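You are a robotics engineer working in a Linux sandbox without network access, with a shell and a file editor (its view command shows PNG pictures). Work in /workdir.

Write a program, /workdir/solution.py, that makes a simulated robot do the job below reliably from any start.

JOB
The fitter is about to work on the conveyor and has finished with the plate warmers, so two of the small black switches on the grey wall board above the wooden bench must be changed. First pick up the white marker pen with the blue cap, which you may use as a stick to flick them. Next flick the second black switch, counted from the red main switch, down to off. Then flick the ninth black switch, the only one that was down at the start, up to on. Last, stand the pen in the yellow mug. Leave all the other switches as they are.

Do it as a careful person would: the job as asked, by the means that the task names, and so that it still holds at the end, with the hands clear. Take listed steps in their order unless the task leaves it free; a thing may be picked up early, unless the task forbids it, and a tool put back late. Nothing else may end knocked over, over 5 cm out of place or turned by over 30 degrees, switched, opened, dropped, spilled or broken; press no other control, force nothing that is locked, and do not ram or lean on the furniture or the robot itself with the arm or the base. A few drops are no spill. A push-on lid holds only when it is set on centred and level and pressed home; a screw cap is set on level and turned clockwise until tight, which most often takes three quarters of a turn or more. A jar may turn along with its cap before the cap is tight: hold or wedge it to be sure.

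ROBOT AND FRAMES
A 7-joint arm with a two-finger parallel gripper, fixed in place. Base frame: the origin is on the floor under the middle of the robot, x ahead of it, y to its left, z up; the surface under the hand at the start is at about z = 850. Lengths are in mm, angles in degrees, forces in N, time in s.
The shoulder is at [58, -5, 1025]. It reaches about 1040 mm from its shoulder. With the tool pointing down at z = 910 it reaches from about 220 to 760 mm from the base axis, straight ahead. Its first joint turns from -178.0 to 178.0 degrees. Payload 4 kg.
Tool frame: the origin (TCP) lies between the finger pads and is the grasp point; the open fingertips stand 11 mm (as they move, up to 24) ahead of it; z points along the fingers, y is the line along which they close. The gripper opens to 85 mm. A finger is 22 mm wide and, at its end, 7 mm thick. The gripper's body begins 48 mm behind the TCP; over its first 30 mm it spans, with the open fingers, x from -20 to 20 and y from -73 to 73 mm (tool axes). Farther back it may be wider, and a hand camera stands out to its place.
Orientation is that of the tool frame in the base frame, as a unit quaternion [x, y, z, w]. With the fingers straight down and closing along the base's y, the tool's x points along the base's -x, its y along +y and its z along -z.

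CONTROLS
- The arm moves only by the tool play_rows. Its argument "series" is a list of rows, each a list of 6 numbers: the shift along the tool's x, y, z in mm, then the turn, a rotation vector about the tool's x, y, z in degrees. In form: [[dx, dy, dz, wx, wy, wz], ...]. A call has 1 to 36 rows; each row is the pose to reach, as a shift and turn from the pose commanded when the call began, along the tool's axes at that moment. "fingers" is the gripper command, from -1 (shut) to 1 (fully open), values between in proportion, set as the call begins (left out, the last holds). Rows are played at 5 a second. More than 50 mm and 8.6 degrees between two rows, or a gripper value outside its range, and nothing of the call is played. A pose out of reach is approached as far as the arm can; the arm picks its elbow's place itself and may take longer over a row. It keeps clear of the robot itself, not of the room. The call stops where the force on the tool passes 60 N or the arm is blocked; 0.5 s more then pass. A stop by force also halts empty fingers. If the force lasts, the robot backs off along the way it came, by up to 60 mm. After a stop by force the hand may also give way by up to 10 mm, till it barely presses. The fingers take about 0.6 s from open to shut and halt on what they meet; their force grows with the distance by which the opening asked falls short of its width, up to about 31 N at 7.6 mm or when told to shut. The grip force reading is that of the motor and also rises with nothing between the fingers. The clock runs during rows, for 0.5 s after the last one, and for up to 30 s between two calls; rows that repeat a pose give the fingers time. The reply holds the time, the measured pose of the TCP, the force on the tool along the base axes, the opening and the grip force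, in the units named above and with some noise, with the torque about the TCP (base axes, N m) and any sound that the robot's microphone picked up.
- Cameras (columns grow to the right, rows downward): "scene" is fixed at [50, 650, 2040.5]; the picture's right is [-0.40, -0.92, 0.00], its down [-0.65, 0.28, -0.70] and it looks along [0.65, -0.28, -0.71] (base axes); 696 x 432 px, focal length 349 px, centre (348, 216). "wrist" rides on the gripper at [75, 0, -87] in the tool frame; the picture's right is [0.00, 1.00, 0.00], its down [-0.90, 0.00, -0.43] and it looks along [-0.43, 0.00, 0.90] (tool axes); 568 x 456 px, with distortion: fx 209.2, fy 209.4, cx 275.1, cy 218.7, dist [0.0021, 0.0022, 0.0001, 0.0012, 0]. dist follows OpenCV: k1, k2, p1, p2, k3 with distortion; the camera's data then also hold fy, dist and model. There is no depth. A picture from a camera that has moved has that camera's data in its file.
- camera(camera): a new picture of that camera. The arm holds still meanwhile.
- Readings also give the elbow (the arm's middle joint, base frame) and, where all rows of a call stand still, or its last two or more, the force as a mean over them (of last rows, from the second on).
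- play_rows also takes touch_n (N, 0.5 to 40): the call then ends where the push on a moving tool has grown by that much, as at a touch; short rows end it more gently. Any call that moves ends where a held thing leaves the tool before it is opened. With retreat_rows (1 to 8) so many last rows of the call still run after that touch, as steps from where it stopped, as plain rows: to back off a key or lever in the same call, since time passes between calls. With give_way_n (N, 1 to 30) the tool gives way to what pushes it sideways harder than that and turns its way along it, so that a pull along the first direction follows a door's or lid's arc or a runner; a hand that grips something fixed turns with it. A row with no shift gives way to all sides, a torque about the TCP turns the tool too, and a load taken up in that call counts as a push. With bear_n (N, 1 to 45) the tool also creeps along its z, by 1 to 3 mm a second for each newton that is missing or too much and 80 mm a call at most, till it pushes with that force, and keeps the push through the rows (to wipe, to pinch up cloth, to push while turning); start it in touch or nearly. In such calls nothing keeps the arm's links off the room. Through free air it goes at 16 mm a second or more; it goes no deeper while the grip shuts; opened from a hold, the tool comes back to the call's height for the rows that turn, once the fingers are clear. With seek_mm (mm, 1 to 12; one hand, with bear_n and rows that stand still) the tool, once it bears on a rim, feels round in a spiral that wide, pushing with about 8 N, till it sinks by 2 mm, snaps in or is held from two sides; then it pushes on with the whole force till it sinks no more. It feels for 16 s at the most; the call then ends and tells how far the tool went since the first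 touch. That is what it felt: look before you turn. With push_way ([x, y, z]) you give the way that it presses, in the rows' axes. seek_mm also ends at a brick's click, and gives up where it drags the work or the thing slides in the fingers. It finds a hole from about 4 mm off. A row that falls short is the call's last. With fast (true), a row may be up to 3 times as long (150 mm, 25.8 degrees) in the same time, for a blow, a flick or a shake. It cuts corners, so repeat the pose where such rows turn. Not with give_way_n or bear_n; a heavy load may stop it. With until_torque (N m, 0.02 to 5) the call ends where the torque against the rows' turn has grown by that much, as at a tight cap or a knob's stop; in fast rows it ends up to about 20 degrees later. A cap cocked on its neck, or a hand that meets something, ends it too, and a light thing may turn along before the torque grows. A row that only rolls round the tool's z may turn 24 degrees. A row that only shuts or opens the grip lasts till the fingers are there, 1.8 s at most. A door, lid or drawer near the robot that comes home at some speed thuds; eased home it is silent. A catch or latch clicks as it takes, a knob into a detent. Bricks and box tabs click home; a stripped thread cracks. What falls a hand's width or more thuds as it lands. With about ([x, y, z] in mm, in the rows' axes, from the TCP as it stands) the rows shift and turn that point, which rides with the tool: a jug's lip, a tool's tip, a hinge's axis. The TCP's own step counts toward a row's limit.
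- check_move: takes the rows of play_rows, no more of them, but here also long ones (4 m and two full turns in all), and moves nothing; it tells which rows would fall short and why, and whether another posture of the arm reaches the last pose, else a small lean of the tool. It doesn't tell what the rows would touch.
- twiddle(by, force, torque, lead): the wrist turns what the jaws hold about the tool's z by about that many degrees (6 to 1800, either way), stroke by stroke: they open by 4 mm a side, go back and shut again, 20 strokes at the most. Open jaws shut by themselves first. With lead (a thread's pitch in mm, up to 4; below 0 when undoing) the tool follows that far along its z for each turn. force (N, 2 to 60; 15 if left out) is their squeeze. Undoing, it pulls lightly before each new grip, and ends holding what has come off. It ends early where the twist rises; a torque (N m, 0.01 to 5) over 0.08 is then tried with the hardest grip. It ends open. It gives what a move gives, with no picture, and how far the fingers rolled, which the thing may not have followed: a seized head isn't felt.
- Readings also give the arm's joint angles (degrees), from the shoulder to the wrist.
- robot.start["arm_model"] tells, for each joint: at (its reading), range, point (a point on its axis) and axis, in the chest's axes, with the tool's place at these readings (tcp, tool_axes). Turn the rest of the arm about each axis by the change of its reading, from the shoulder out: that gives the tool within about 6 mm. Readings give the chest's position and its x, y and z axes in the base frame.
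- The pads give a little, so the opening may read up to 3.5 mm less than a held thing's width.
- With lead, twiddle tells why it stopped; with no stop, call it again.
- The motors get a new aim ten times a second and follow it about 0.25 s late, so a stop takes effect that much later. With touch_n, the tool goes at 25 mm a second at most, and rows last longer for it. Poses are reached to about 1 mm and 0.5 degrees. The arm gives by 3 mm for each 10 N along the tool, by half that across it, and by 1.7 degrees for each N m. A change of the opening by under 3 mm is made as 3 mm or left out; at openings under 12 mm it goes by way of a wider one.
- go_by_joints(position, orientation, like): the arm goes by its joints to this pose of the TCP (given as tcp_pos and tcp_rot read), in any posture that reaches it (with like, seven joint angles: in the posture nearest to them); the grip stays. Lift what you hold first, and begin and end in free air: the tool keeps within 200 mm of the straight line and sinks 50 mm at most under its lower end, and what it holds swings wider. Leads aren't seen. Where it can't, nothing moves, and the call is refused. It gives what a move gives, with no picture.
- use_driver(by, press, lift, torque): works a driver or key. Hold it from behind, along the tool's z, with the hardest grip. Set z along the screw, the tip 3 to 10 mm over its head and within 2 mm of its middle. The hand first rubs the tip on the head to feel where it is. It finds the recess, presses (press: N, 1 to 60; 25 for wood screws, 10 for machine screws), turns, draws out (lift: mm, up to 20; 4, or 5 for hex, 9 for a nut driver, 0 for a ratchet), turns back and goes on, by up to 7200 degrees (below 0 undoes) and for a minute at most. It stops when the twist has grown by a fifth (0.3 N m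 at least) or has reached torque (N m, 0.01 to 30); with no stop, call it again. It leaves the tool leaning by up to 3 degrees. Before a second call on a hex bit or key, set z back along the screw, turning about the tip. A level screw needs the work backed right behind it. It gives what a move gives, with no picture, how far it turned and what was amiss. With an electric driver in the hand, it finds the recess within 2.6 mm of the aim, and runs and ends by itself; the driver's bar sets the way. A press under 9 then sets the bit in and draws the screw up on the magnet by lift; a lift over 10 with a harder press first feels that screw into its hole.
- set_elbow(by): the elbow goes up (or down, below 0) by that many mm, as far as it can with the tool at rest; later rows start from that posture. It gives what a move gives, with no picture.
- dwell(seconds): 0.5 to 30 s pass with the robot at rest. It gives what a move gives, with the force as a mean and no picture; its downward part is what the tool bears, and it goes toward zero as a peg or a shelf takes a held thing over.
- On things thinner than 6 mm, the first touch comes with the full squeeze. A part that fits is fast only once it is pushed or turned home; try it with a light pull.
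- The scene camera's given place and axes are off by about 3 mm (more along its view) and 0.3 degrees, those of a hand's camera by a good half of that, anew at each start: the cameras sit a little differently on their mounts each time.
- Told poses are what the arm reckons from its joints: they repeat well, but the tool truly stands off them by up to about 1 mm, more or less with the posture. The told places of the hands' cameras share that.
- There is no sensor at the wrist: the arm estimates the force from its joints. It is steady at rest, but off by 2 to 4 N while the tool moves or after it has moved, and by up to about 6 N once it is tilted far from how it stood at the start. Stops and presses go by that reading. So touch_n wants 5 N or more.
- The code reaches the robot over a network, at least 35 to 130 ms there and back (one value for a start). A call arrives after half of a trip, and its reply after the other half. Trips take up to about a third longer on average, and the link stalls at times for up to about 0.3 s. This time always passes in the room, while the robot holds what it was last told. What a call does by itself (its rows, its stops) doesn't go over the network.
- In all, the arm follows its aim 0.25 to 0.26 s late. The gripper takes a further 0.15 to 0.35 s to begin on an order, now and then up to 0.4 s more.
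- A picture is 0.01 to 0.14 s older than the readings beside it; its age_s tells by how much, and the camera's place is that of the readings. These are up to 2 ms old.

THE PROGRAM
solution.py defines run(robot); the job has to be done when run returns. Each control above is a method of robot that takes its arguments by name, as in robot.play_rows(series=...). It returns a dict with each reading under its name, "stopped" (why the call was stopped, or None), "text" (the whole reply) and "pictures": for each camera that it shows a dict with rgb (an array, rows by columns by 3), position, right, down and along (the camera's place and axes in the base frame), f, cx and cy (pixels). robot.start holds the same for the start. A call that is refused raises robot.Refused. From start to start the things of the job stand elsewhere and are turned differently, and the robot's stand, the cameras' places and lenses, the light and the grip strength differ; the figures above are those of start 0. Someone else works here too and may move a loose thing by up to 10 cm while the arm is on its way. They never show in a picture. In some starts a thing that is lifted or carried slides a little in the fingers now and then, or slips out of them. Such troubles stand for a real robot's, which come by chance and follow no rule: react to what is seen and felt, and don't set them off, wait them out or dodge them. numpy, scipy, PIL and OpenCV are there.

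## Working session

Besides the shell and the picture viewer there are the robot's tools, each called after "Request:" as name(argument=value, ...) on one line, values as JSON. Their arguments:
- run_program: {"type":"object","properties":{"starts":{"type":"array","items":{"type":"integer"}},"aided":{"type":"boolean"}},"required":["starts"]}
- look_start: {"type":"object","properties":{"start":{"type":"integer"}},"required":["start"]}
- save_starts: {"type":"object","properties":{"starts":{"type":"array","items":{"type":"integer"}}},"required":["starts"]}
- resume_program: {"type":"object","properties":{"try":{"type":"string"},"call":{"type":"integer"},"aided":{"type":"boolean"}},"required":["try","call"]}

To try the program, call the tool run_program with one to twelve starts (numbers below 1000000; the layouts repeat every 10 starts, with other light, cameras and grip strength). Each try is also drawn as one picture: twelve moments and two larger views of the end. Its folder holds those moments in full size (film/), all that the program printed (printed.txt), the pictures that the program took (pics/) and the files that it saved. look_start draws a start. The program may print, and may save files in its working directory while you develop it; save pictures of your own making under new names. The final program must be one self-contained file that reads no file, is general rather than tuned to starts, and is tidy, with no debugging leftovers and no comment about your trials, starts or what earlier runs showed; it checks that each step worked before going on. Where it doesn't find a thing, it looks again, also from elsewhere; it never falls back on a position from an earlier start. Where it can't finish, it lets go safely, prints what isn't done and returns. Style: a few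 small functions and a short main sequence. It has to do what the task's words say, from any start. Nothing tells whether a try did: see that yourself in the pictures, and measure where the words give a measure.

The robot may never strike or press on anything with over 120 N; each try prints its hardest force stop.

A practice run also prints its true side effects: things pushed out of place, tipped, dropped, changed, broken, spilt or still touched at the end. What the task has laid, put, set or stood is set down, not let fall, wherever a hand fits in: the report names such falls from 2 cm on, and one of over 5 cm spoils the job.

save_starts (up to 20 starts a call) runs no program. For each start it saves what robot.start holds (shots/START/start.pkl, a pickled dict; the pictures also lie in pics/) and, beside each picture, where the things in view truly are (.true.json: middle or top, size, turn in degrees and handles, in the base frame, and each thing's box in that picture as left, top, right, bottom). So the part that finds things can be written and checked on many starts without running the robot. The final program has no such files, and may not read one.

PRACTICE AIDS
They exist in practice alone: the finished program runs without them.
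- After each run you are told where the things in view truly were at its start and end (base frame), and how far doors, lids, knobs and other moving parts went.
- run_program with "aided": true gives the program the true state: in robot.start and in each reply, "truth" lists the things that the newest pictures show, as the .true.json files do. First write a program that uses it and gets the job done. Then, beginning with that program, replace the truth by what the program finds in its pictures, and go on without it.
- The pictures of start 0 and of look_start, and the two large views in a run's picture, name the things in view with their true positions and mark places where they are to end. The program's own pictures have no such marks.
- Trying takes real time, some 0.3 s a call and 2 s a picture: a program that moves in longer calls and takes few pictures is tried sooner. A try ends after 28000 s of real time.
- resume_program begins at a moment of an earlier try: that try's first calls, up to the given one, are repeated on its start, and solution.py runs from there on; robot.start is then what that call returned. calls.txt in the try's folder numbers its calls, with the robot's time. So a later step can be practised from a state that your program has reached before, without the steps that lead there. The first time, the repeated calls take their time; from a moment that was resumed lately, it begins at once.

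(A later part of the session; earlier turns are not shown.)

View /tmp/m_scene0.png

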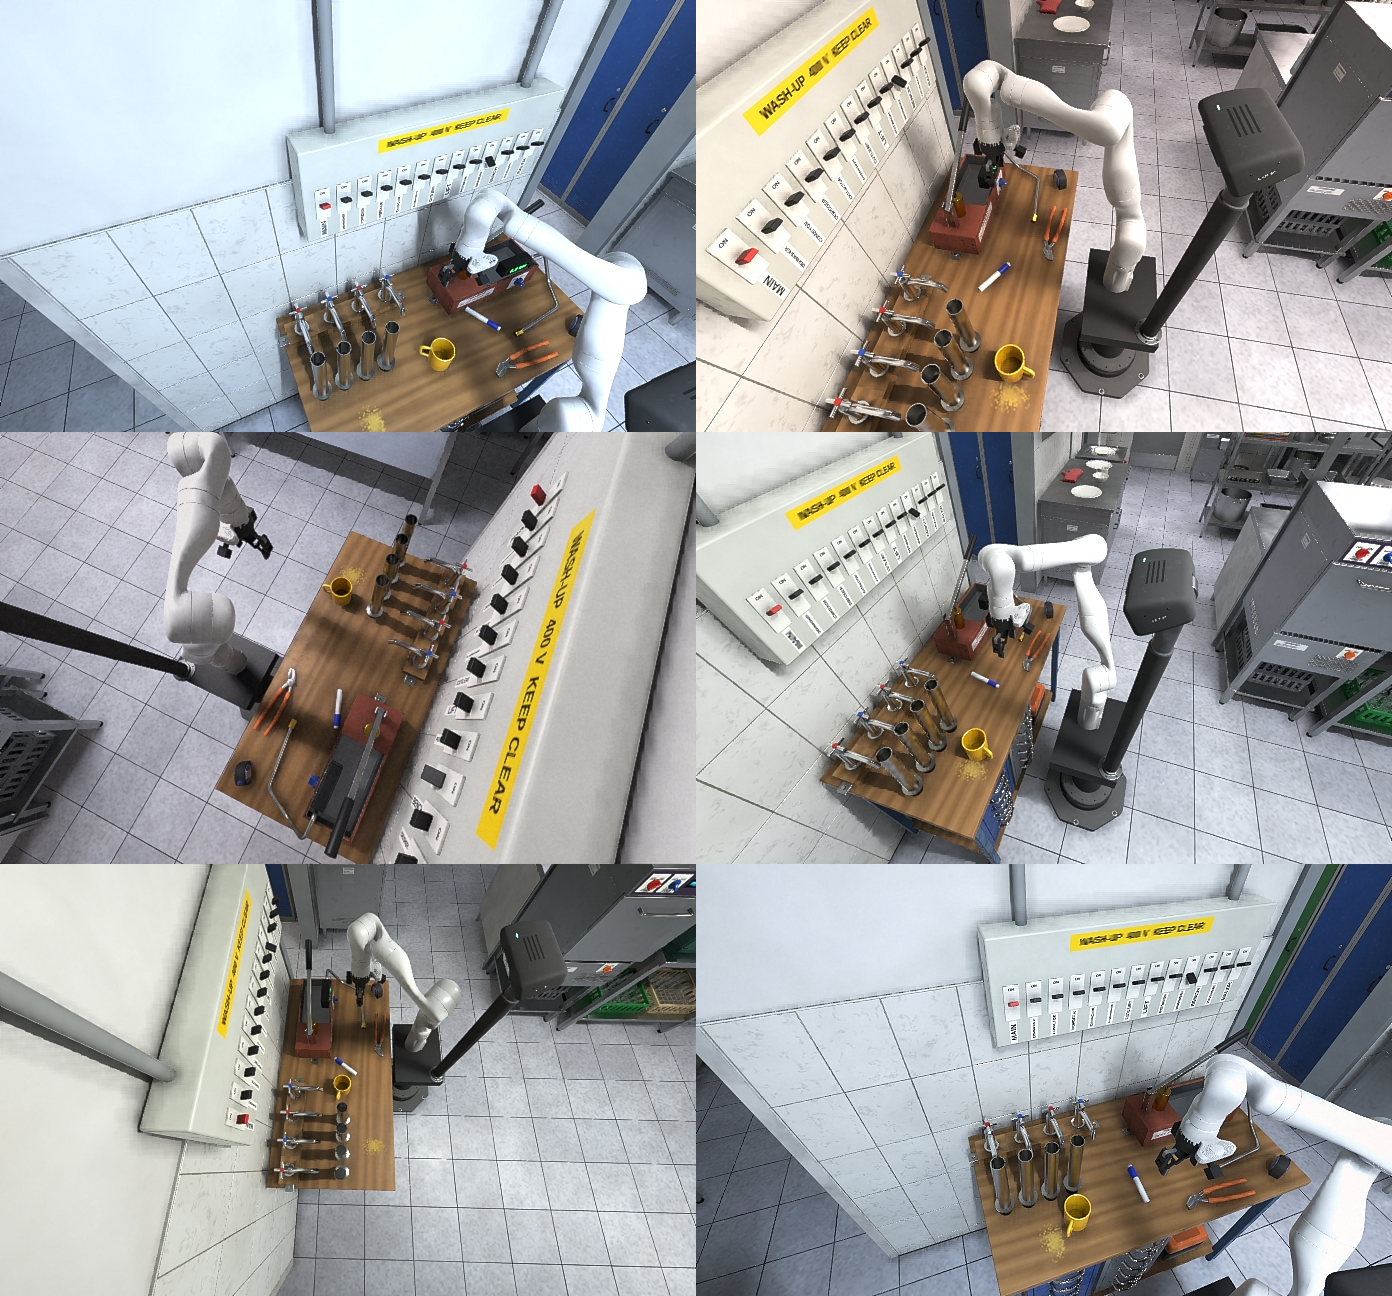

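View /tmp/m_wrist0.png

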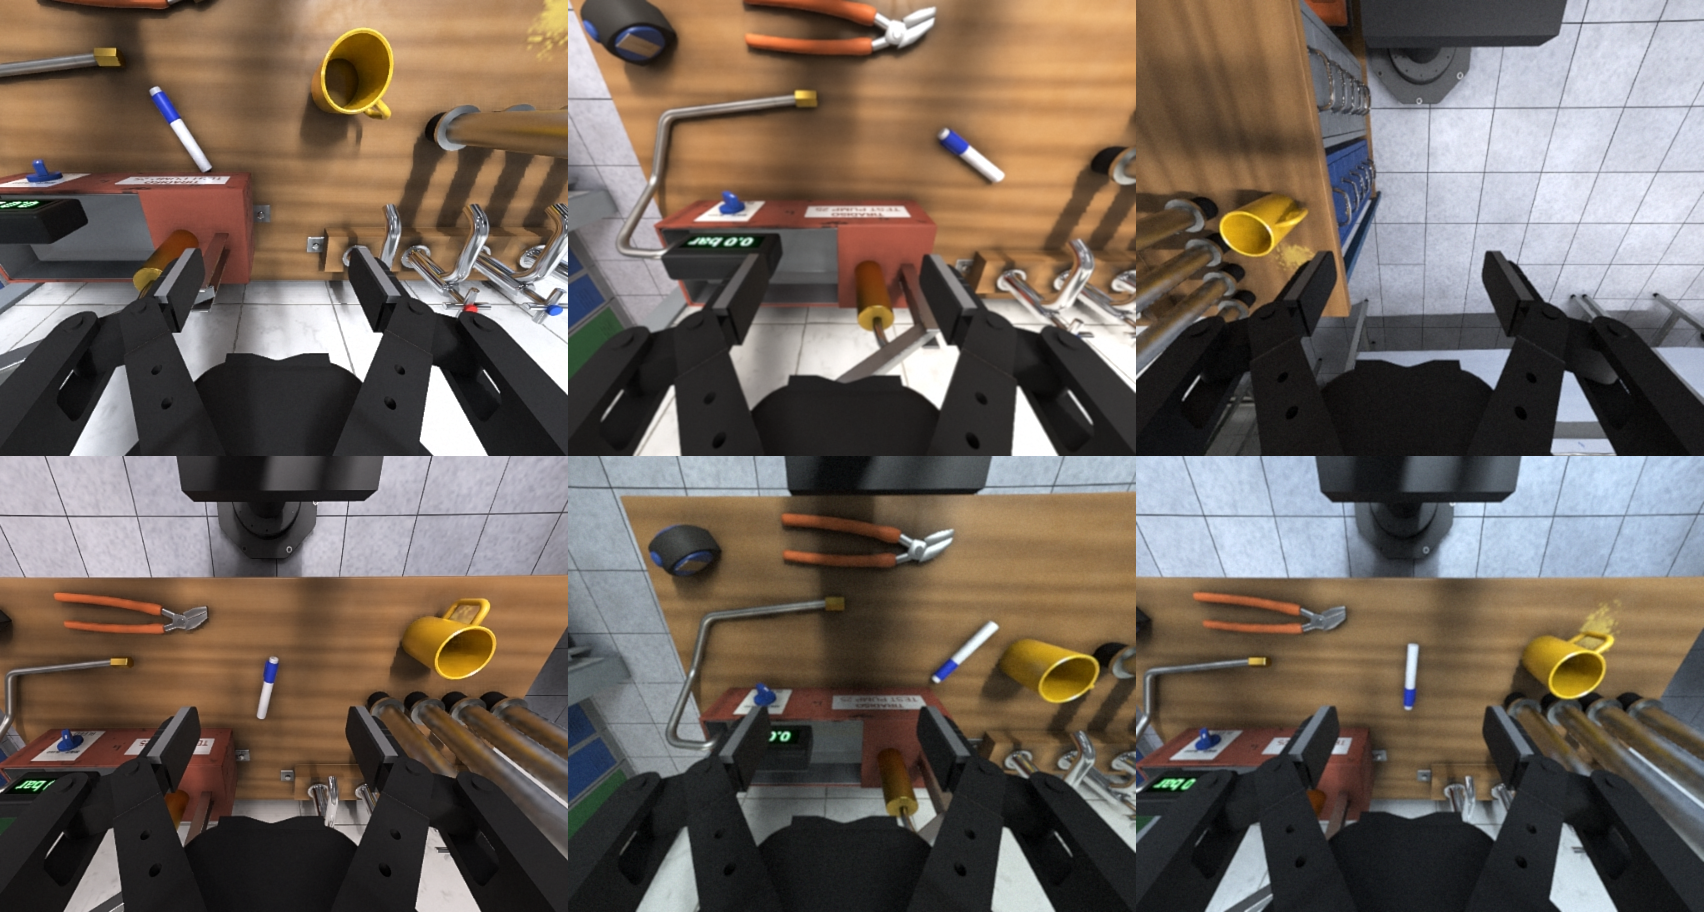

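View /tmp/m_scene1.png

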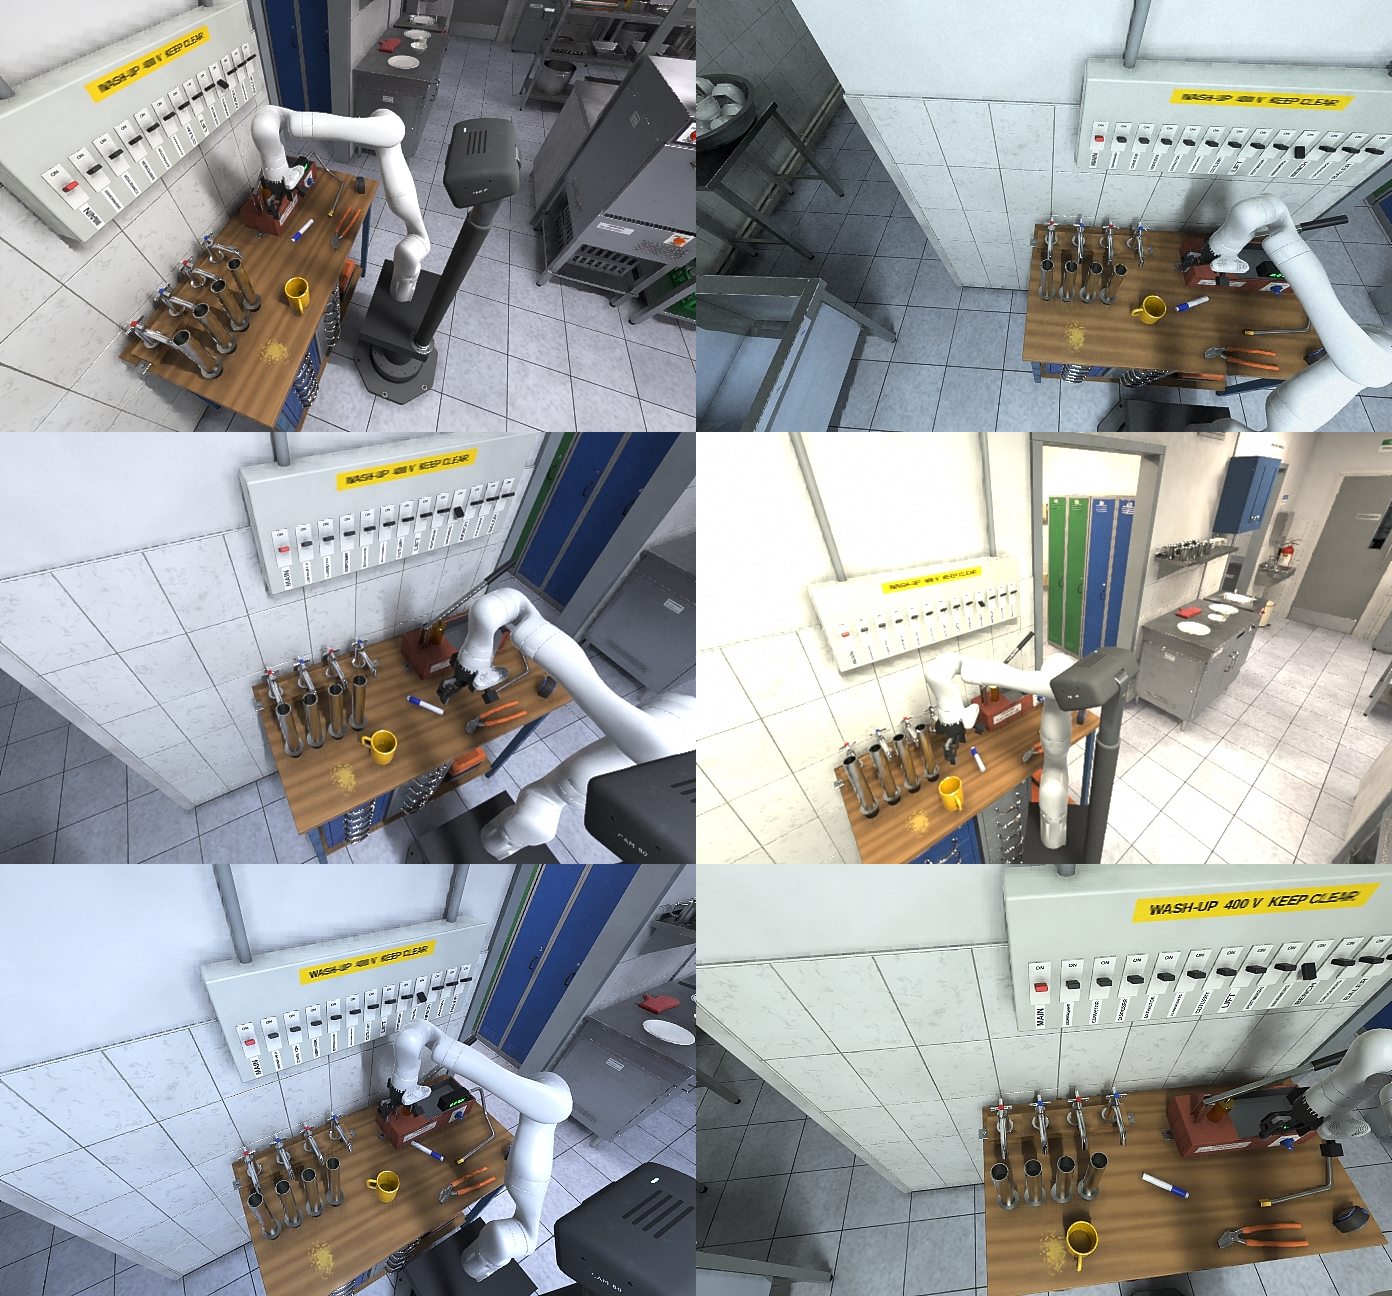

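View /tmp/m_wrist1.png

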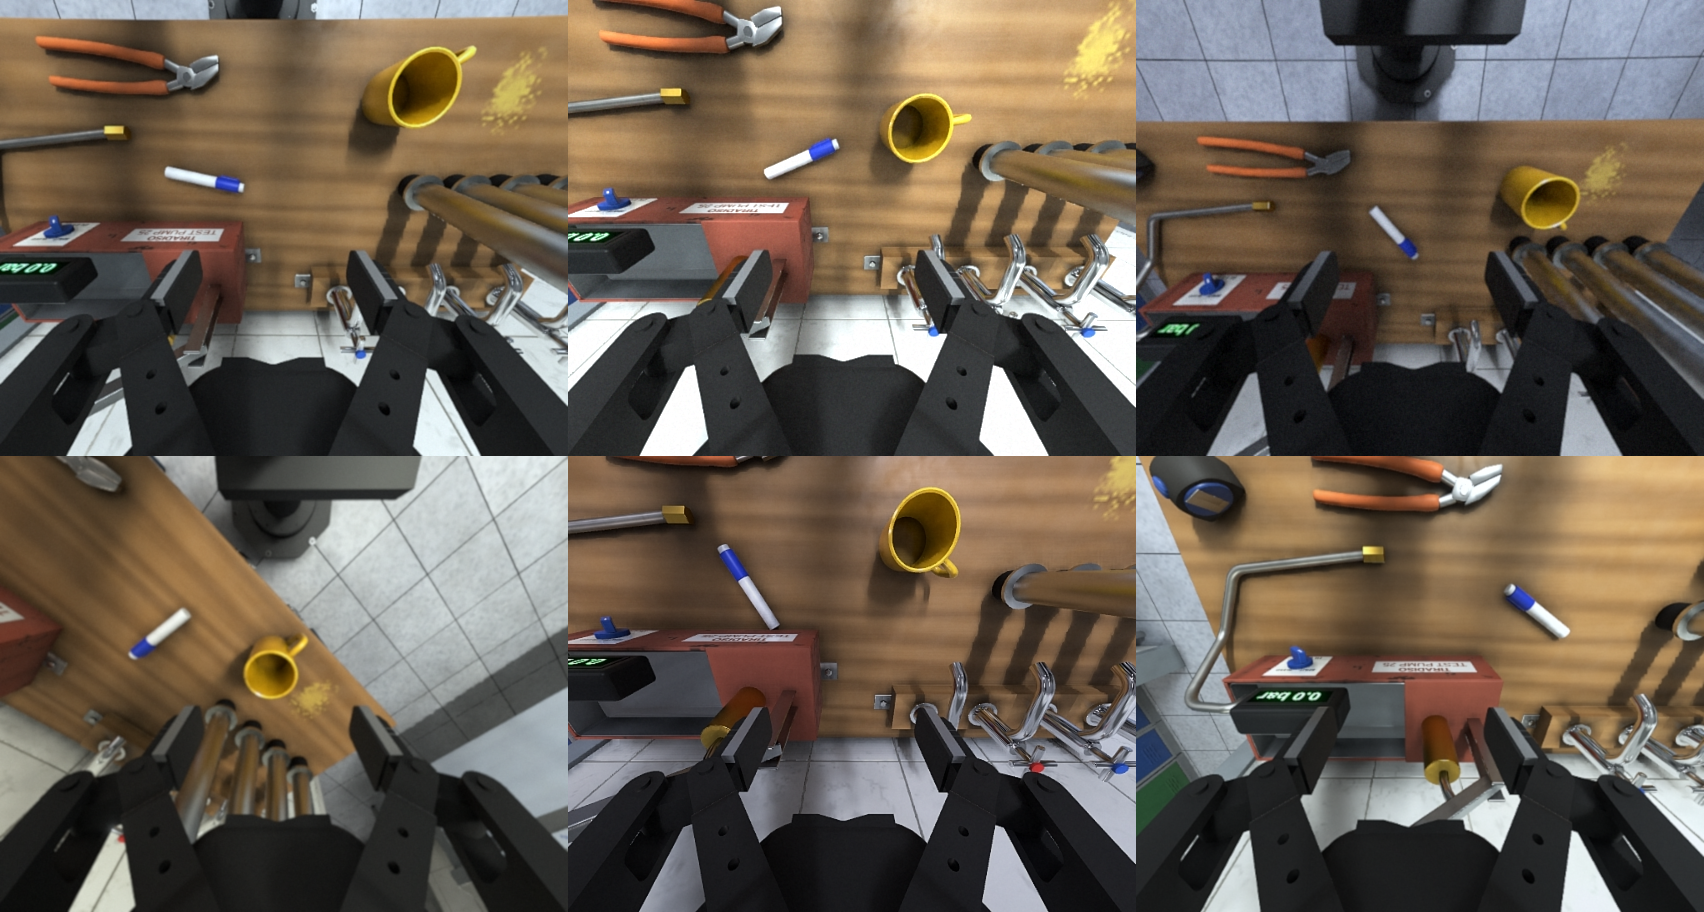

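```bash
mkdir -p /workdir/dev && cd /workdir/dev && cat > lib0.py <<'E'
import numpy as np, cv2, pickle
from scipy.spatial.transform import Rotation as Rot
np.set_printoptions(precision=1, suppress=True, linewidth=160)
UP = np.array([0, 0, 1.0])
def unit(v):
    v = np.asarray(v, float); return v / np.linalg.norm(v, axis=-1, keepdims=True)
def frame(z, x):
    z = unit(z); y = unit(np.cross(z, x)); return np.stack([np.cross(y, z), y, z], -1)
class Arm:
    def __init__(s, start):
        m = start['arm_model']; c = np.array(start['chest position'])
        s.zero = np.array(m['at']); s.axis = unit(m['axis']); s.point = np.array(m['point']) + c
        s.tcp = np.array(m['tcp']) + c; s.R0 = np.array(m['tool_axes']).T; s.lim = np.array(m['range'])
    def fk(s, q):
        q = np.atleast_2d(q); n = len(q)
        R = np.tile(np.eye(3), (n, 1, 1)); t = np.zeros((n, 3)); P = []; A = []
        for i in range(7):
            p = R @ s.point[i] + t; P.append(p); A.append(R @ s.axis[i])
            R = R @ Rot.from_rotvec(np.outer(q[:, i] - s.zero[i], s.axis[i]), degrees=True).as_matrix()
            t = p - R @ s.point[i]
        return R @ s.tcp + t, R @ s.R0, np.stack(P, 1), np.stack(A, 1)
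    def ik(s, p, R, q, it=60):
        q = np.array(np.atleast_2d(q), float)
        for _ in range(it):
            pp, RR, P, A = s.fk(q)
            e = np.hstack([p - pp, 300 * Rot.from_matrix(R @ RR.transpose(0, 2, 1)).as_rotvec()])
            J = np.concatenate([np.cross(A, pp[:, None] - P), 300 * A], 2)
            d = np.degrees(J @ np.linalg.solve(J.transpose(0, 2, 1) @ J + 100 * np.eye(6), e[..., None]))[..., 0]
            q = np.clip(q + d / np.maximum(1, np.abs(d).max(1, keepdims=True) / 15), s.lim[:, 0] + 5, s.lim[:, 1] - 5)
        return q, np.linalg.norm(e, axis=1)
def pose(r): return np.array(r['tcp_pos']), Rot.from_quat(r['tcp_rot']).as_matrix()
class Bot:
    def __init__(s, robot):
        s.robot = robot; s.r = robot.start; s.n = 0
        s.arm = Arm(robot.start) if 'arm_model' in robot.start else None
        s.p, s.R = pose(s.r)
    def show(s, tag=''):
        r = s.r; print(tag, 't', r['t'], r['tcp_pos'], 'F', r['contact_force'], 'w', r['width'], r['gripper_force'], 'q', r['joint angles'], r['stopped'])
    def joints(s, q):
        p, R, _, _ = s.arm.fk(q)
        s.r = s.robot.go_by_joints(position=p[0].tolist(), orientation=Rot.from_matrix(R[0]).as_quat().tolist(), like=np.ravel(q).tolist())
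        s.p, s.R = p[0], R[0]
        print('  want', np.ravel(q), p[0]); s.show('  got')
    def move(s, p, R=None, step=40, **kw):
        R = s.R if R is None else R
        d = s.R.T @ (np.array(p) - s.p); w = Rot.from_matrix(s.R.T @ R).as_rotvec(degrees=True)
        n = int(max(1, np.ceil(np.linalg.norm(d) / step), np.ceil(np.linalg.norm(w) / 8)))
        s.r = s.robot.play_rows(series=[(np.r_[d, w] * k / n).tolist() for k in range(1, n + 1)], **kw)
        if s.r['stopped']: s.p, s.R = pose(s.r)
        else: s.p, s.R = np.array(p, float), R
        return s.r
    def look(s, cam='wrist', save=True):
        r = s.robot.camera(camera=cam); s.r = r
        if save:
            pickle.dump(r, open(f'look{s.n:02d}.pkl', 'wb')); s.n += 1
        return r['pictures'][cam]
E
cat > e1.py <<'E'
def run(robot):
    b = Bot(robot); b.show('start')
    print([k for k in robot.start])
    q0 = np.array(b.r['joint angles'])
    b.move([400, 83, 1250]); b.show('up'); print(b.r['text']); print(list(b.r), list(b.r['pictures']))
    R = frame([1, 0, 0.3], UP)
    seed = np.array([10, -10, 0, 70, 0, 20, 0.])
    qa, e = b.arm.ik(np.array([400, 83, 1250.]), frame([0.3, 0, -1], [1, 0, 0]), [10, 0, 0, 70, 0, 80, 0.])
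    print(e); b.joints(qa); print(b.r['text'])
    b.look()
    q, e = b.arm.ik(np.array([450, 100, 1400.]), R, seed); print(e)
    b.joints(q); b.look(); b.look('scene')
    b.move([560, 334, 1400], R); b.show(); b.look()
    b.move([600, 334, 1370], R); b.show(); b.look()
    b.move([560, 100, 1400], R); b.show(); b.look()
    b.move([560, -72, 1400], R); b.show(); b.look()
    R2 = frame([1, -1, 0.2], UP)
    b.move([600, -20, 1390], R2); b.show(); b.look()
    R3 = frame([1, 0, -0.7], UP)
    b.move([450, 0, 1250], R3); b.show(); b.look()
    b.move([450, 200, 1250], R3); b.show(); b.look()
    b.move([430, -150, 1200], R3); b.show(); b.look()
    R4 = frame([1, 0, -2], UP)
    b.move([400, 100, 1000], R4); b.show(); b.look()
    b.move([400, -60, 1000], R4); b.show(); b.look()
E
cat lib0.py e1.py > ../solution.py
cd /workdir; python3 - <<'E'
import sys; sys.path.insert(0,'dev')
from lib0 import *
s=pickle.load(open('shots/0/start.pkl','rb')); a=Arm(s)
p,R,P,A=a.fk(np.zeros(7)); print(p,R,P,A)
for i in (2,4,8,9):
    t=pickle.load(open(f'shots/{i}/start.pkl','rb')); print(a.fk(np.array(t['joint angles']))[0],t['tcp_pos'])
print(a.ik(np.array([400, 83, 1250.]), frame([0.3, 0, -1], [1, 0, 0]), [10, 0, 0, 70, 0, 80, 0.]))
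print(a.ik(np.array([450, 100, 1400.]), frame([1, 0, 0.3], UP), [10, -10, 0, 70, 0, 20, 0.]))
E
```

```text
[[  59.8    1.2 2069.5]] [[[-1.  0.  0.]
  [-0. -1. -0.]
  [ 0. -0.  1.]]] [[[  59.9   -0.1  896.5]
  [  59.9   -5.4 1024.9]
  [  59.9  -11.9 1235.3]
  [  59.9   -5.5 1445.6]
  [  59.9    0.9 1654.1]
  [  59.9    1.1 1760. ]
  [  59.9    1.2 1927.4]]] [[[ 0.  0.  1.]
  [-0.  1.  0.]
  [-0.  0. -1.]
  [-0.  1. -0.]
  [-0.  0. -1.]
  [-0.  1.  0.]
  [-0.  0. -1.]]]
[[ 371.   -44.7 1129.8]] [370.9, -44.6, 1129.6]
[[ 372.6  -30.9 1129.5]] [372.7, -30.6, 1129.3]
[[ 371.5   23.5 1129. ]] [371.4, 23.2, 1128.8]
[[ 372.8  -27.3 1129.5]] [372.8, -27.1, 1129.5]
(array([[ 13.6,  -4.4,  -3.8,  75.4,   4.7,  93. , -16.6]]), array([0.]))
(array([[-34.2, -36.8, -34.9, 130.6,  -2.4, -26.4, -18.5]]), array([0.]))
```

Request:
run_program(starts=[0], aided=true)

```text
start 0: the program crashed; ended at 11 s after 4 calls; force stops 0; side effects: none; picture: runs/002_start0/film.png
truly, at the start (base frame, mm): marker pen middle [436.0, -65.0, 859.0], turned -153.0 degrees; conveyor breaker middle [650.0, 334.0, 1443.0], turned to 60.0 degrees (shut 0.0, open 60.0); warmers breaker middle [650.0, -72.0, 1427.0], turned to -0.0 degrees (shut 0.0, open 60.0); mug middle [382.0, 186.0, 896.0], turned 53.0 degrees; test pump lever middle [580.0, -173.0, 1160.0], turned to -0.0 degrees (shut 0.0, open 30.0); cold tap middle [599.0, 235.0, 936.0], turned -90.0 degrees; standpipe middle [430.0, 345.0, 985.0], turned 0.0 degrees; hot tap middle [599.0, 345.0, 936.0], turned -90.0 degrees; cutlery breaker middle [650.0, 102.0, 1443.0], turned to 60.0 degrees (shut 0.0, open 60.0); lift breaker middle [650.0, 44.0, 1443.0], turned to 60.0 degrees (shut 0.0, open 60.0);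 glasswashers breaker middle [650.0, 160.0, 1443.0], turned to 60.0 degrees (shut 0.0, open 60.0); potwash breaker middle [650.0, -14.0, 1443.0], turned to 60.0 degrees (shut 0.0, open 60.0); standpipe middle [430.0, 420.0, 985.0], turned 0.0 degrees; extractor breaker middle [650.0, 218.0, 1443.0], turned to 60.0 degrees (shut 0.0, open 60.0); water pump pliers middle [260.0, -99.0, 858.0], turned 85.0 degrees; disposer breaker middle [650.0, 276.0, 1443.0], turned to 60.0 degrees (shut 0.0, open 60.0)
truly, at the end (base frame, mm): marker pen middle [436.0, -65.0, 859.0], turned -153.0 degrees; conveyor breaker middle [650.0, 334.0, 1443.0], turned to 60.0 degrees (shut 0.0, open 60.0); warmers breaker middle [650.0, -72.0, 1427.0], turned to -0.0 degrees (shut 0.0, open 60.0); mug middle [382.0, 186.0, 896.0], turned 53.0 degrees; cutlery breaker middle [650.0, 102.0, 1443.0], turned to 60.0 degrees (shut 0.0, open 60.0); lift breaker middle [650.0, 44.0, 1443.0], turned to 60.0 degrees (shut 0.0, open 60.0); test pump lever middle [580.0, -173.0, 1160.0], turned to -0.0 degrees (shut 0.0, open 30.0); glasswashers breaker middle [650.0, 160.0, 1443.0], turned to 60.0 degrees (shut 0.0, open 60.0); potwash breaker middle [650.0, -14.0, 1443.0], turned to 60.0 degrees (shut 0.0, open 60.0); extractor breaker middle [650.0, 218.0, 1443.0], turned to 60.0 degrees (shut 0.0, open 60.0); disposer breaker middle [650.0, 276.0, 1443.0], turned to 60.0 degrees (shut 0.0, open 60.0); standpipe middle [430.0, 345.0, 985.0], turned 0.0 degrees; bench breaker middle [650.0, -130.0, 1443.0], turned to 60.0 degrees (shut 0.0, open 60.0); cold tap middle [599.0, 235.0, 936.0], turned -90.0 degrees; crushers breaker middle [650.0, -188.0, 1443.0], turned to 60.0 degrees (shut 0.0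, open 60.0); standpipe middle [430.0, 420.0, 985.0], turned 0.0 degrees
truly, parts that move: conveyor breaker turns from 0 (shut) to 60 (open) degrees: 60 at the start, 60 to 60 on the way, 60 at the end; warmers breaker turns from 0 (shut) to 60 (open) degrees: -0 at the start, -0 to -0 on the way, -0 at the end; test pump lever turns from 0 (shut) to 30 (open) degrees: -0 at the start, -0 to -0 on the way, -0 at the end; cutlery breaker turns from 0 (shut) to 60 (open) degrees: 60 at the start, 60 to 60 on the way, 60 at the end; lift breaker turns from 0 (shut) to 60 (open) degrees: 60 at the start, 60 to 60 on the way, 60 at the end; glasswashers breaker turns from 0 (shut) to 60 (open) degrees: 60 at the start, 60 to 60 on the way, 60 at the end; potwash breaker turns from 0 (shut) to 60 (open) degrees: 60 at the start, 60 to 60 on the way, 60 at the end; extractor breaker turns from 0 (shut) to 60 (open) degrees: 60 at the start, 60 to 60 on the way, 60 at the end
490.0, 83.0, 1129.4] F [0.0, 0.0, 0.0] w 85.1 0.0 q [-20.9, 24.4, -52.8, 69.5, 19.2, 94.8, 152.4] None
['stopped', 'text', 't', 'tcp_pos', 'tcp_rot', 'contact_force', 'moment', 'width', 'gripper_force', 'joint angles', 'elbow', 'chest position', 'chest axes', 'truth', 'pictures', 'arm_model']
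up t 1.4 [399.8, 83.4, 1250.0] F [-0.2, 0.4, 1.9] w 85.1 0.1 q [-24.8, 13.3, -55.4, 58.9, 11.9, 112.7, 154.8] None
t: 1.4
tcp_pos: [399.8, 83.4, 1250.0]
tcp_rot: [0.0, 1.0, 0.001, 0.003]
contact_force: [-0.2, 0.4, 1.9]
moment: [-0.09, -0.06, -0.03]
width: 85.1
gripper_force: 0.1
joint angles: [-24.8, 13.3, -55.4, 58.9, 11.9, 112.7, 154.8]
elbow: [140.1, -45.9, 1436.1]
joints allow a turn about the tool's z of: [340.0, -30.0]
chest position: [-0.1, -0.1, 1024.9]
chest axes: [[1.0, 0.0, 0.0], [0.0, 1.0, 0.0], [0.0, 0.0, 1.0]]
['stopped', 'text', 't', 'tcp_pos', 'tcp_rot', 'contact_force', 'moment', 'width', 'gripper_force', 'joint angles', 'elbow', "joints allow a turn about the tool's z of", 'chest position', 'chest axes', 'truth', 'pictures'] []
[0.]
  want [ 13.6  -4.4  -3.8  75.4   4.7  93.  -16.6] [ 400.   83. 1250.]
  got t 10.8 [399.8, 83.1, 1249.6] F [-0.7, -0.8, 1.3] w 85.1 0.1 q [12.8, -4.3, -4.7, 75.4, 4.8, 93.0, -16.5] None
t: 10.8
tcp_pos: [399.8, 83.1, 1249.6]
tcp_rot: [0.989, 0.0, 0.145, 0.002]
contact_force: [-0.7, -0.8, 1.3]
moment: [0.17, 0.1, 0.05]
width: 85.1
gripper_force: 0.1
joint angles: [12.8, -4.3, -4.7, 75.4, 4.8, 93.0, -16.5]
elbow: [30.1, -12.1, 1444.0]
chest position: [-0.1, -0.1, 1024.9]
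chest axes: [[1.0, 0.0, 0.0], [0.0, 1.0, 0.0], [0.0, 0.0, 1.0]]
[0.]
Traceback (most recent call last):
  File "solution.py", line 68, in run
    b.joints(q); b.look(); b.look('scene')
    ~~~~~~~~^^^
  File "solution.py", line 41, in joints
    s.r = s.robot.go_by_joints(position=p[0].tolist(), orientation=Rot.from_matrix(R[0]).as_quat().tolist(), like=np.ravel(q).tolist())
          ~~~~~~~~~~~~~~~~~~~~^^^^^^^^^^^^^^^^^^^^^^^^^^^^^^^^^^^^^^^^^^^^^^^^^^^^^^^^^^^^^^^^^^^^^^^^^^^^^^^^^^^^^^^^^^^^^^^^^^^^^^^^^
Refused: it found no way there; nothing moved
```

```bash
cd /workdir/dev && cat > util.py <<'E'
from lib0 import *
import json
def shot(i): return pickle.load(open(f'/workdir/shots/{i}/start.pkl','rb'))
def truth(i):
    th={}
    for c in ('scene','wrist'):
        for t in json.load(open(f'/workdir/shots/{i}/pics/000_{c}.true.json'))['things']: th.setdefault(t['name'],t)
    return th
def room(i):
    "R,t : room(start-0 coordinates) -> base"
    t=truth(i%10)['conveyor breaker']; v=unit(t['axis']); R=np.stack([np.cross(v,UP),v,UP],1)
    return R, np.array(t['pivot'])-R@[664,334,1435]
def ray(p,uv):
    K=np.array([[p['f'],0,p['cx']],[0,p.get('fy',p['f']),p['cy']],[0,0,1]])
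    n=cv2.undistortPoints(np.array(uv,float).reshape(-1,1,2),K,np.array(p.get('dist',np.zeros(5)),float))[:,0]
    return unit(n[:,:1]*p['right']+n[:,1:]*p['down']+p['along'])
def proj(p,X):
    K=np.array([[p['f'],0,p['cx']],[0,p.get('fy',p['f']),p['cy']],[0,0,1]])
    c=(np.reshape(X,(-1,3))-p['position'])@np.array([p['right'],p['down'],p['along']]).T
    return cv2.projectPoints(c,np.zeros(3),np.zeros(3),K,np.array(p.get('dist',np.zeros(5)),float))[0][:,0]
def tri(obs):
    A=np.zeros((3,3));b=np.zeros(3)
    for p,uv in obs:
        d=ray(p,uv)[0];M=np.eye(3)-np.outer(d,d);A+=M;b+=M@p['position']
    X=np.linalg.solve(A,b); return X,[float(np.round(np.linalg.norm(proj(p,X)[0]-uv),1)) for p,uv in obs]
def inroom(i,cam):
    p=dict(shot(i)['pictures'][cam]);R,t=room(i)
    p['position']=R.T@(p['position']-t)
    for k in('right','down','along'):p[k]=R.T@p[k]
    return p
E
python3 - <<'E'
from util import *
S={i:shot(i)['pictures']['scene'] for i in range(20)}
print('pole bottom',tri([(S[1],(454,335)),(S[3],(413,343)),(S[4],(437,213)),(S[6],(422,345))]))
print('pole top',tri([(S[1],(541,205)),(S[3],(464,208)),(S[4],(520,121)),(S[6],(480,205))]))
print('head c',tri([(S[1],(554,140)),(S[3],(464,160)),(S[4],(534,90)),(S[6],(482,162))]))
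for i in (1,3,4,6):
    print(i,S[i]['position'])
    X=[(-150,0,800),(-150,0,1400),(-150,0,1500)]
    print(proj(S[i],X))
E
```

```text
pole bottom (array([-56.5, 183.7, 744.3]), [2.5, 2.3, 0.6, 1.6])
pole top (array([ -44.2,  187.5, 1447.8]), [16.7, 2.1, 9.2, 5.5])
head c (array([ -20. ,  169.9, 1545.6]), [5.5, 4.1, 8.1, 1.4])
1 [ 220.   650.  1880.5]
[[485.7 283.7]
 [572.8 147.6]
 [599.2 106.3]]
3 [  50.   649.9 1880.3]
[[448.9 296.4]
 [510.3 175.4]
 [528.6 139.4]]
4 [ 400.   650.  2040.5]
[[454.6 177.7]
 [529.3  89.2]
 [553.3  60.8]]
6 [  50.   650.  1880.5]
[[457.5 300.6]
 [525.4 179.7]
 [545.8 143.3]]
```

```bash
cd /workdir/dev && python3 - <<'E'
from util import *
def box(im,p,lo,hi,s,col):
    c=np.array([[x,y,z] for x in (lo[0],hi[0]) for y in (lo[1],hi[1]) for z in (lo[2],hi[2])],float)
    u=((proj(p,c)+.5)*s).astype(int)
    for a in range(8):
        for b in (1,2,4):
            if not a&b: cv2.line(im,tuple(u[a]),tuple(u[a|b]),col,1)
ims=[]
for i in (1,3,4,6,9,8):
    p=shot(i)['pictures']['scene']; im=cv2.resize(p['rgb'],None,fx=1.5,fy=1.5)
    box(im,p,(-100,100,1470),(50,260,1610),1.5,(255,0,0))
    box(im,p,(-80,160,750),(-30,210,1470),1.5,(0,255,0))
    ims.append(im[:,444:])
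cv2.imwrite('/tmp/a.png',np.vstack([np.hstack(ims[:3]),np.hstack(ims[3:])])[...,::-1])
E
```

```text
(no output)
```

View /tmp/a.png

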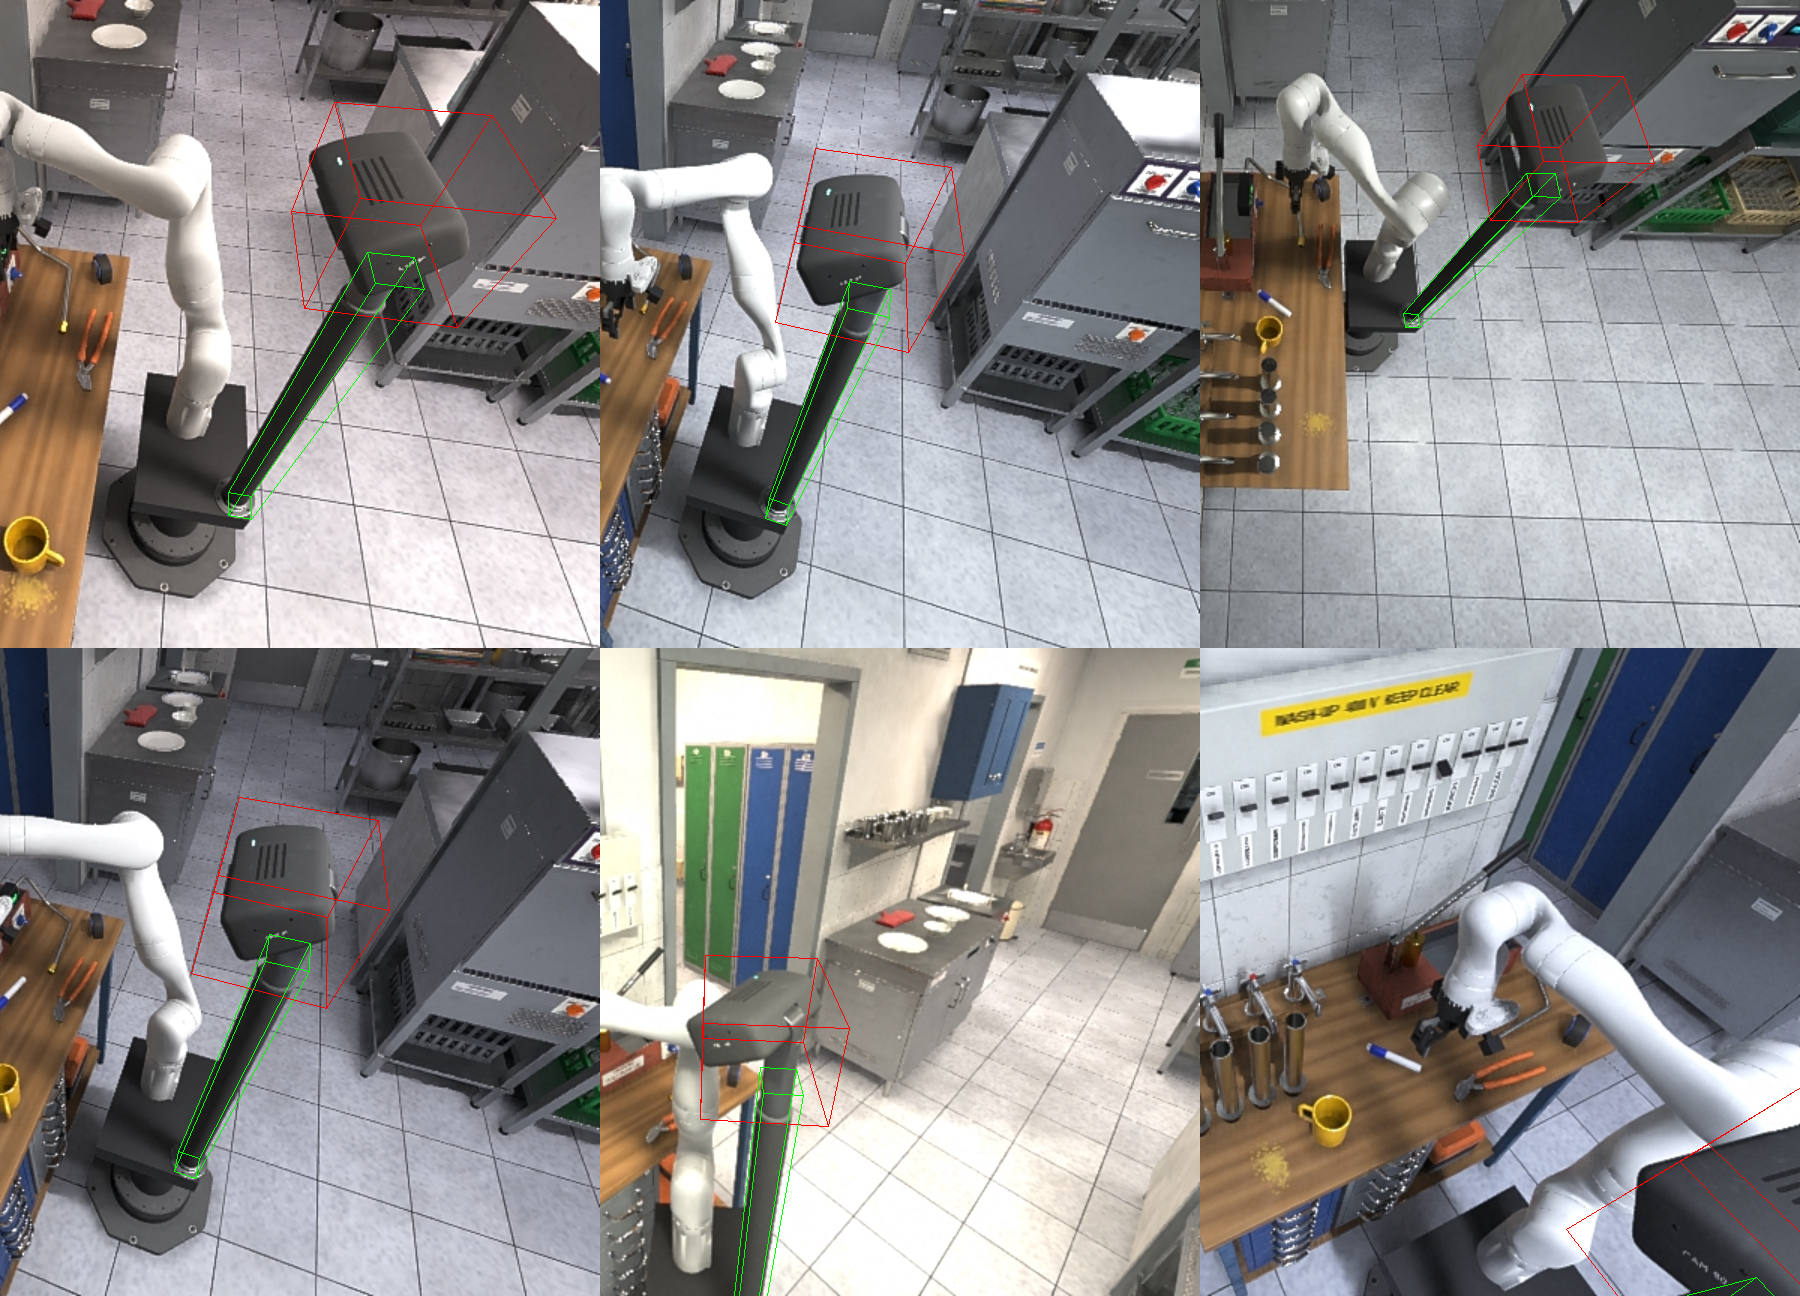

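```bash
cd /workdir/dev && cat >> util.py <<'E'
def box(im,p,lo,hi,s,col):
    c=np.array([[x,y,z] for x in (lo[0],hi[0]) for y in (lo[1],hi[1]) for z in (lo[2],hi[2])],float)
    for a in range(8):
        for b in (1,2,4):
            if not a&b:
                X=np.linspace(c[a],c[a|b],30); ok=(X-p['position'])@p['along']>30
                cc=(X-p['position']); ok&=np.linalg.norm(cc,axis=1)<2.2*(cc@p['along'])
                if ok.sum()>1: cv2.polylines(im,[((proj(p,X[ok])+.5)*s).astype(np.int32)],False,col,1)
E
python3 - <<'E'
from util import *
W={i:inroom(i,'wrist') for i in range(20)}; S={i:inroom(i,'scene') for i in range(20)}
print('pump top front left',tri([(W[0],(249,176)),(W[1],(934-568,224)),(W[6],(243,237)),(W[7],(812-568,200)),(W[11],(1501-1136,679-456))]))
print('pump top back left',tri([(W[0],(247,282)),(W[6],(240,321)),(W[7],(808-568,302))]))
print('pump bottom front left',tri([(W[1],(921-568,201)),(W[6],(242,222)),(W[11],(1487-1136,657-456))]))
print('pump top front right',tri([(W[1],(655-568,226)),(W[11],(1224-1136,681-456)),(W[4],(700-568,716-456))]))
print('display',tri([(W[0],(86,204)),(W[1],(779-568,237)),(W[6],(90,257)),(W[7],(650-568,230)),(W[11],(1349-1136,690-456))]))
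print('display r',tri([(W[1],(665-568,237)),(W[11],(1235-1136,690-456))]))
print('knob',tri([(W[0],(38,161)),(W[1],(727-568,193)),(W[6],(52,217)),(W[7],(608-568,189)),(W[11],(1295-1136,649-456))]))
print('hose end',tri([(W[0],(107,57)),(W[1],(805-568,98)),(W[6],(115,132)),(W[7],(675-568,96)),(W[11],(1373-1136,554-456))]))
print('hose bend',tri([(W[1],(665-568,116)),(W[4],(706-568,617-456)),(W[11],(1236-1136,571-456))]))
print('hose bend2',tri([(W[1],(657-568,181)),(W[4],(697-568,668-456)),(W[11],(1224-1136,636-456))]))
print('hose bend3',tri([(W[1],(622-568,246)),(W[4],(672-568,740-456)),(W[11],(1193-1136,702-456))]))
print('cyl top',tri([(W[0],(148,277)),(W[1],(875-568,316)),(W[4],(901-568,805-456)),(W[11],(1442-1136,771-456))]))
print('label L top',tri([(S[0],(378,141)),(S[1],(743-696,114)),(S[5],(1070-696,936-864)),(S[7],(1171-696,90)),(S[11],(1136-696,899-864))]))
print('label L bot',tri([(S[0],(380,153)),(S[1],(756-696,135)),(S[5],(1072-696,951-864)),(S[7],(1169-696,103)),(S[11],(1132-696,923-864))]))
print('label R top',tri([(S[0],(509,107)),(S[1],(873-696,7)),(S[5],(1213-696,917-864)),(S[7],(1354-696,96)),(S[11],(1386-696,883-864))]))
print('label R bot',tri([(S[0],(505,118)),(S[1],(877-696,23)),(S[5],(1210-696,931-864)),(S[7],(1347-696,109)),(S[11],(1372-696,906-864))]))
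print('board L bot',tri([(S[0],(307,240)),(S[5],(996-696,1047-864)),(S[7],(1077-696,169)),(S[11],(1017-696,1030-864))]))
print('board L top',tri([(S[0],(289,143)),(S[5],(980-696,931-864)),(S[7],(1087-696,67))]))
print('lever end',tri([(S[0],(541,204)),(S[5],(1245-696,1034-864)),(S[7],(1346-696,217)),(S[4],(309,944-864))]))
E
```

```text
pump top front left (array([496.7,  49.2, 925.5]), [6.8, 9.7, 2.2, 11.8, 9.5])
pump top back left (array([659. ,  38.8, 949.3]), [1.1, 0.8, 1.9])
pump bottom front left (array([494. ,  42. , 873.3]), [1.1, 1.0, 1.2])
pump top front right (array([ 501.8, -358.9,  948.9]), [2.1, 1.6, 3.2])
display (array([ 522.2, -187.1,  942. ]), [4.0, 2.4, 4.6, 1.1, 1.3])
display r (array([ 391.6, -134.7, 1171.9]), [2.2, 2.2])
knob (array([ 474.9, -283.3,  886.3]), [1.5, 0.3, 1.8, 1.1, 0.9])
hose end (array([ 338.8, -147.9,  859.8]), [0.4, 1.5, 1.6, 3.0, 0.6])
hose bend (array([ 360.5, -352.6,  871.3]), [1.6, 0.5, 1.2])
hose bend2 (array([ 456. , -401.4,  871. ]), [2.0, 4.6, 3.1])
hose bend3 (array([ 515.2, -379. ,  983.7]), [2.0, 0.9, 1.5])
cyl top (array([ 571.3,  -54.6, 1042.3]), [4.0, 2.1, 0.7, 2.2])
label L top (array([ 663.6,  304.6, 1585.8]), [2.2, 2.0, 0.9, 0.5, 2.9])
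label L bot (array([ 675.6,  294.7, 1542.1]), [1.1, 5.0, 2.4, 0.0, 3.2])
label R top (array([ 667.5,  -93.2, 1584.8]), [3.6, 1.4, 1.3, 2.4, 8.2])
label R bot (array([ 680.8, -112.7, 1542. ]), [4.7, 3.2, 1.6, 3.7, 9.6])
board L bot (array([ 680. ,  498.1, 1297.2]), [2.0, 1.6, 2.5, 1.0])
board L top (array([ 722.5,  499.8, 1597.1]), [3.1, 1.9, 1.4])
lever end (array([ 578.2, -289.4, 1239.5]), [2.3, 0.8, 4.8, 0.7])
```

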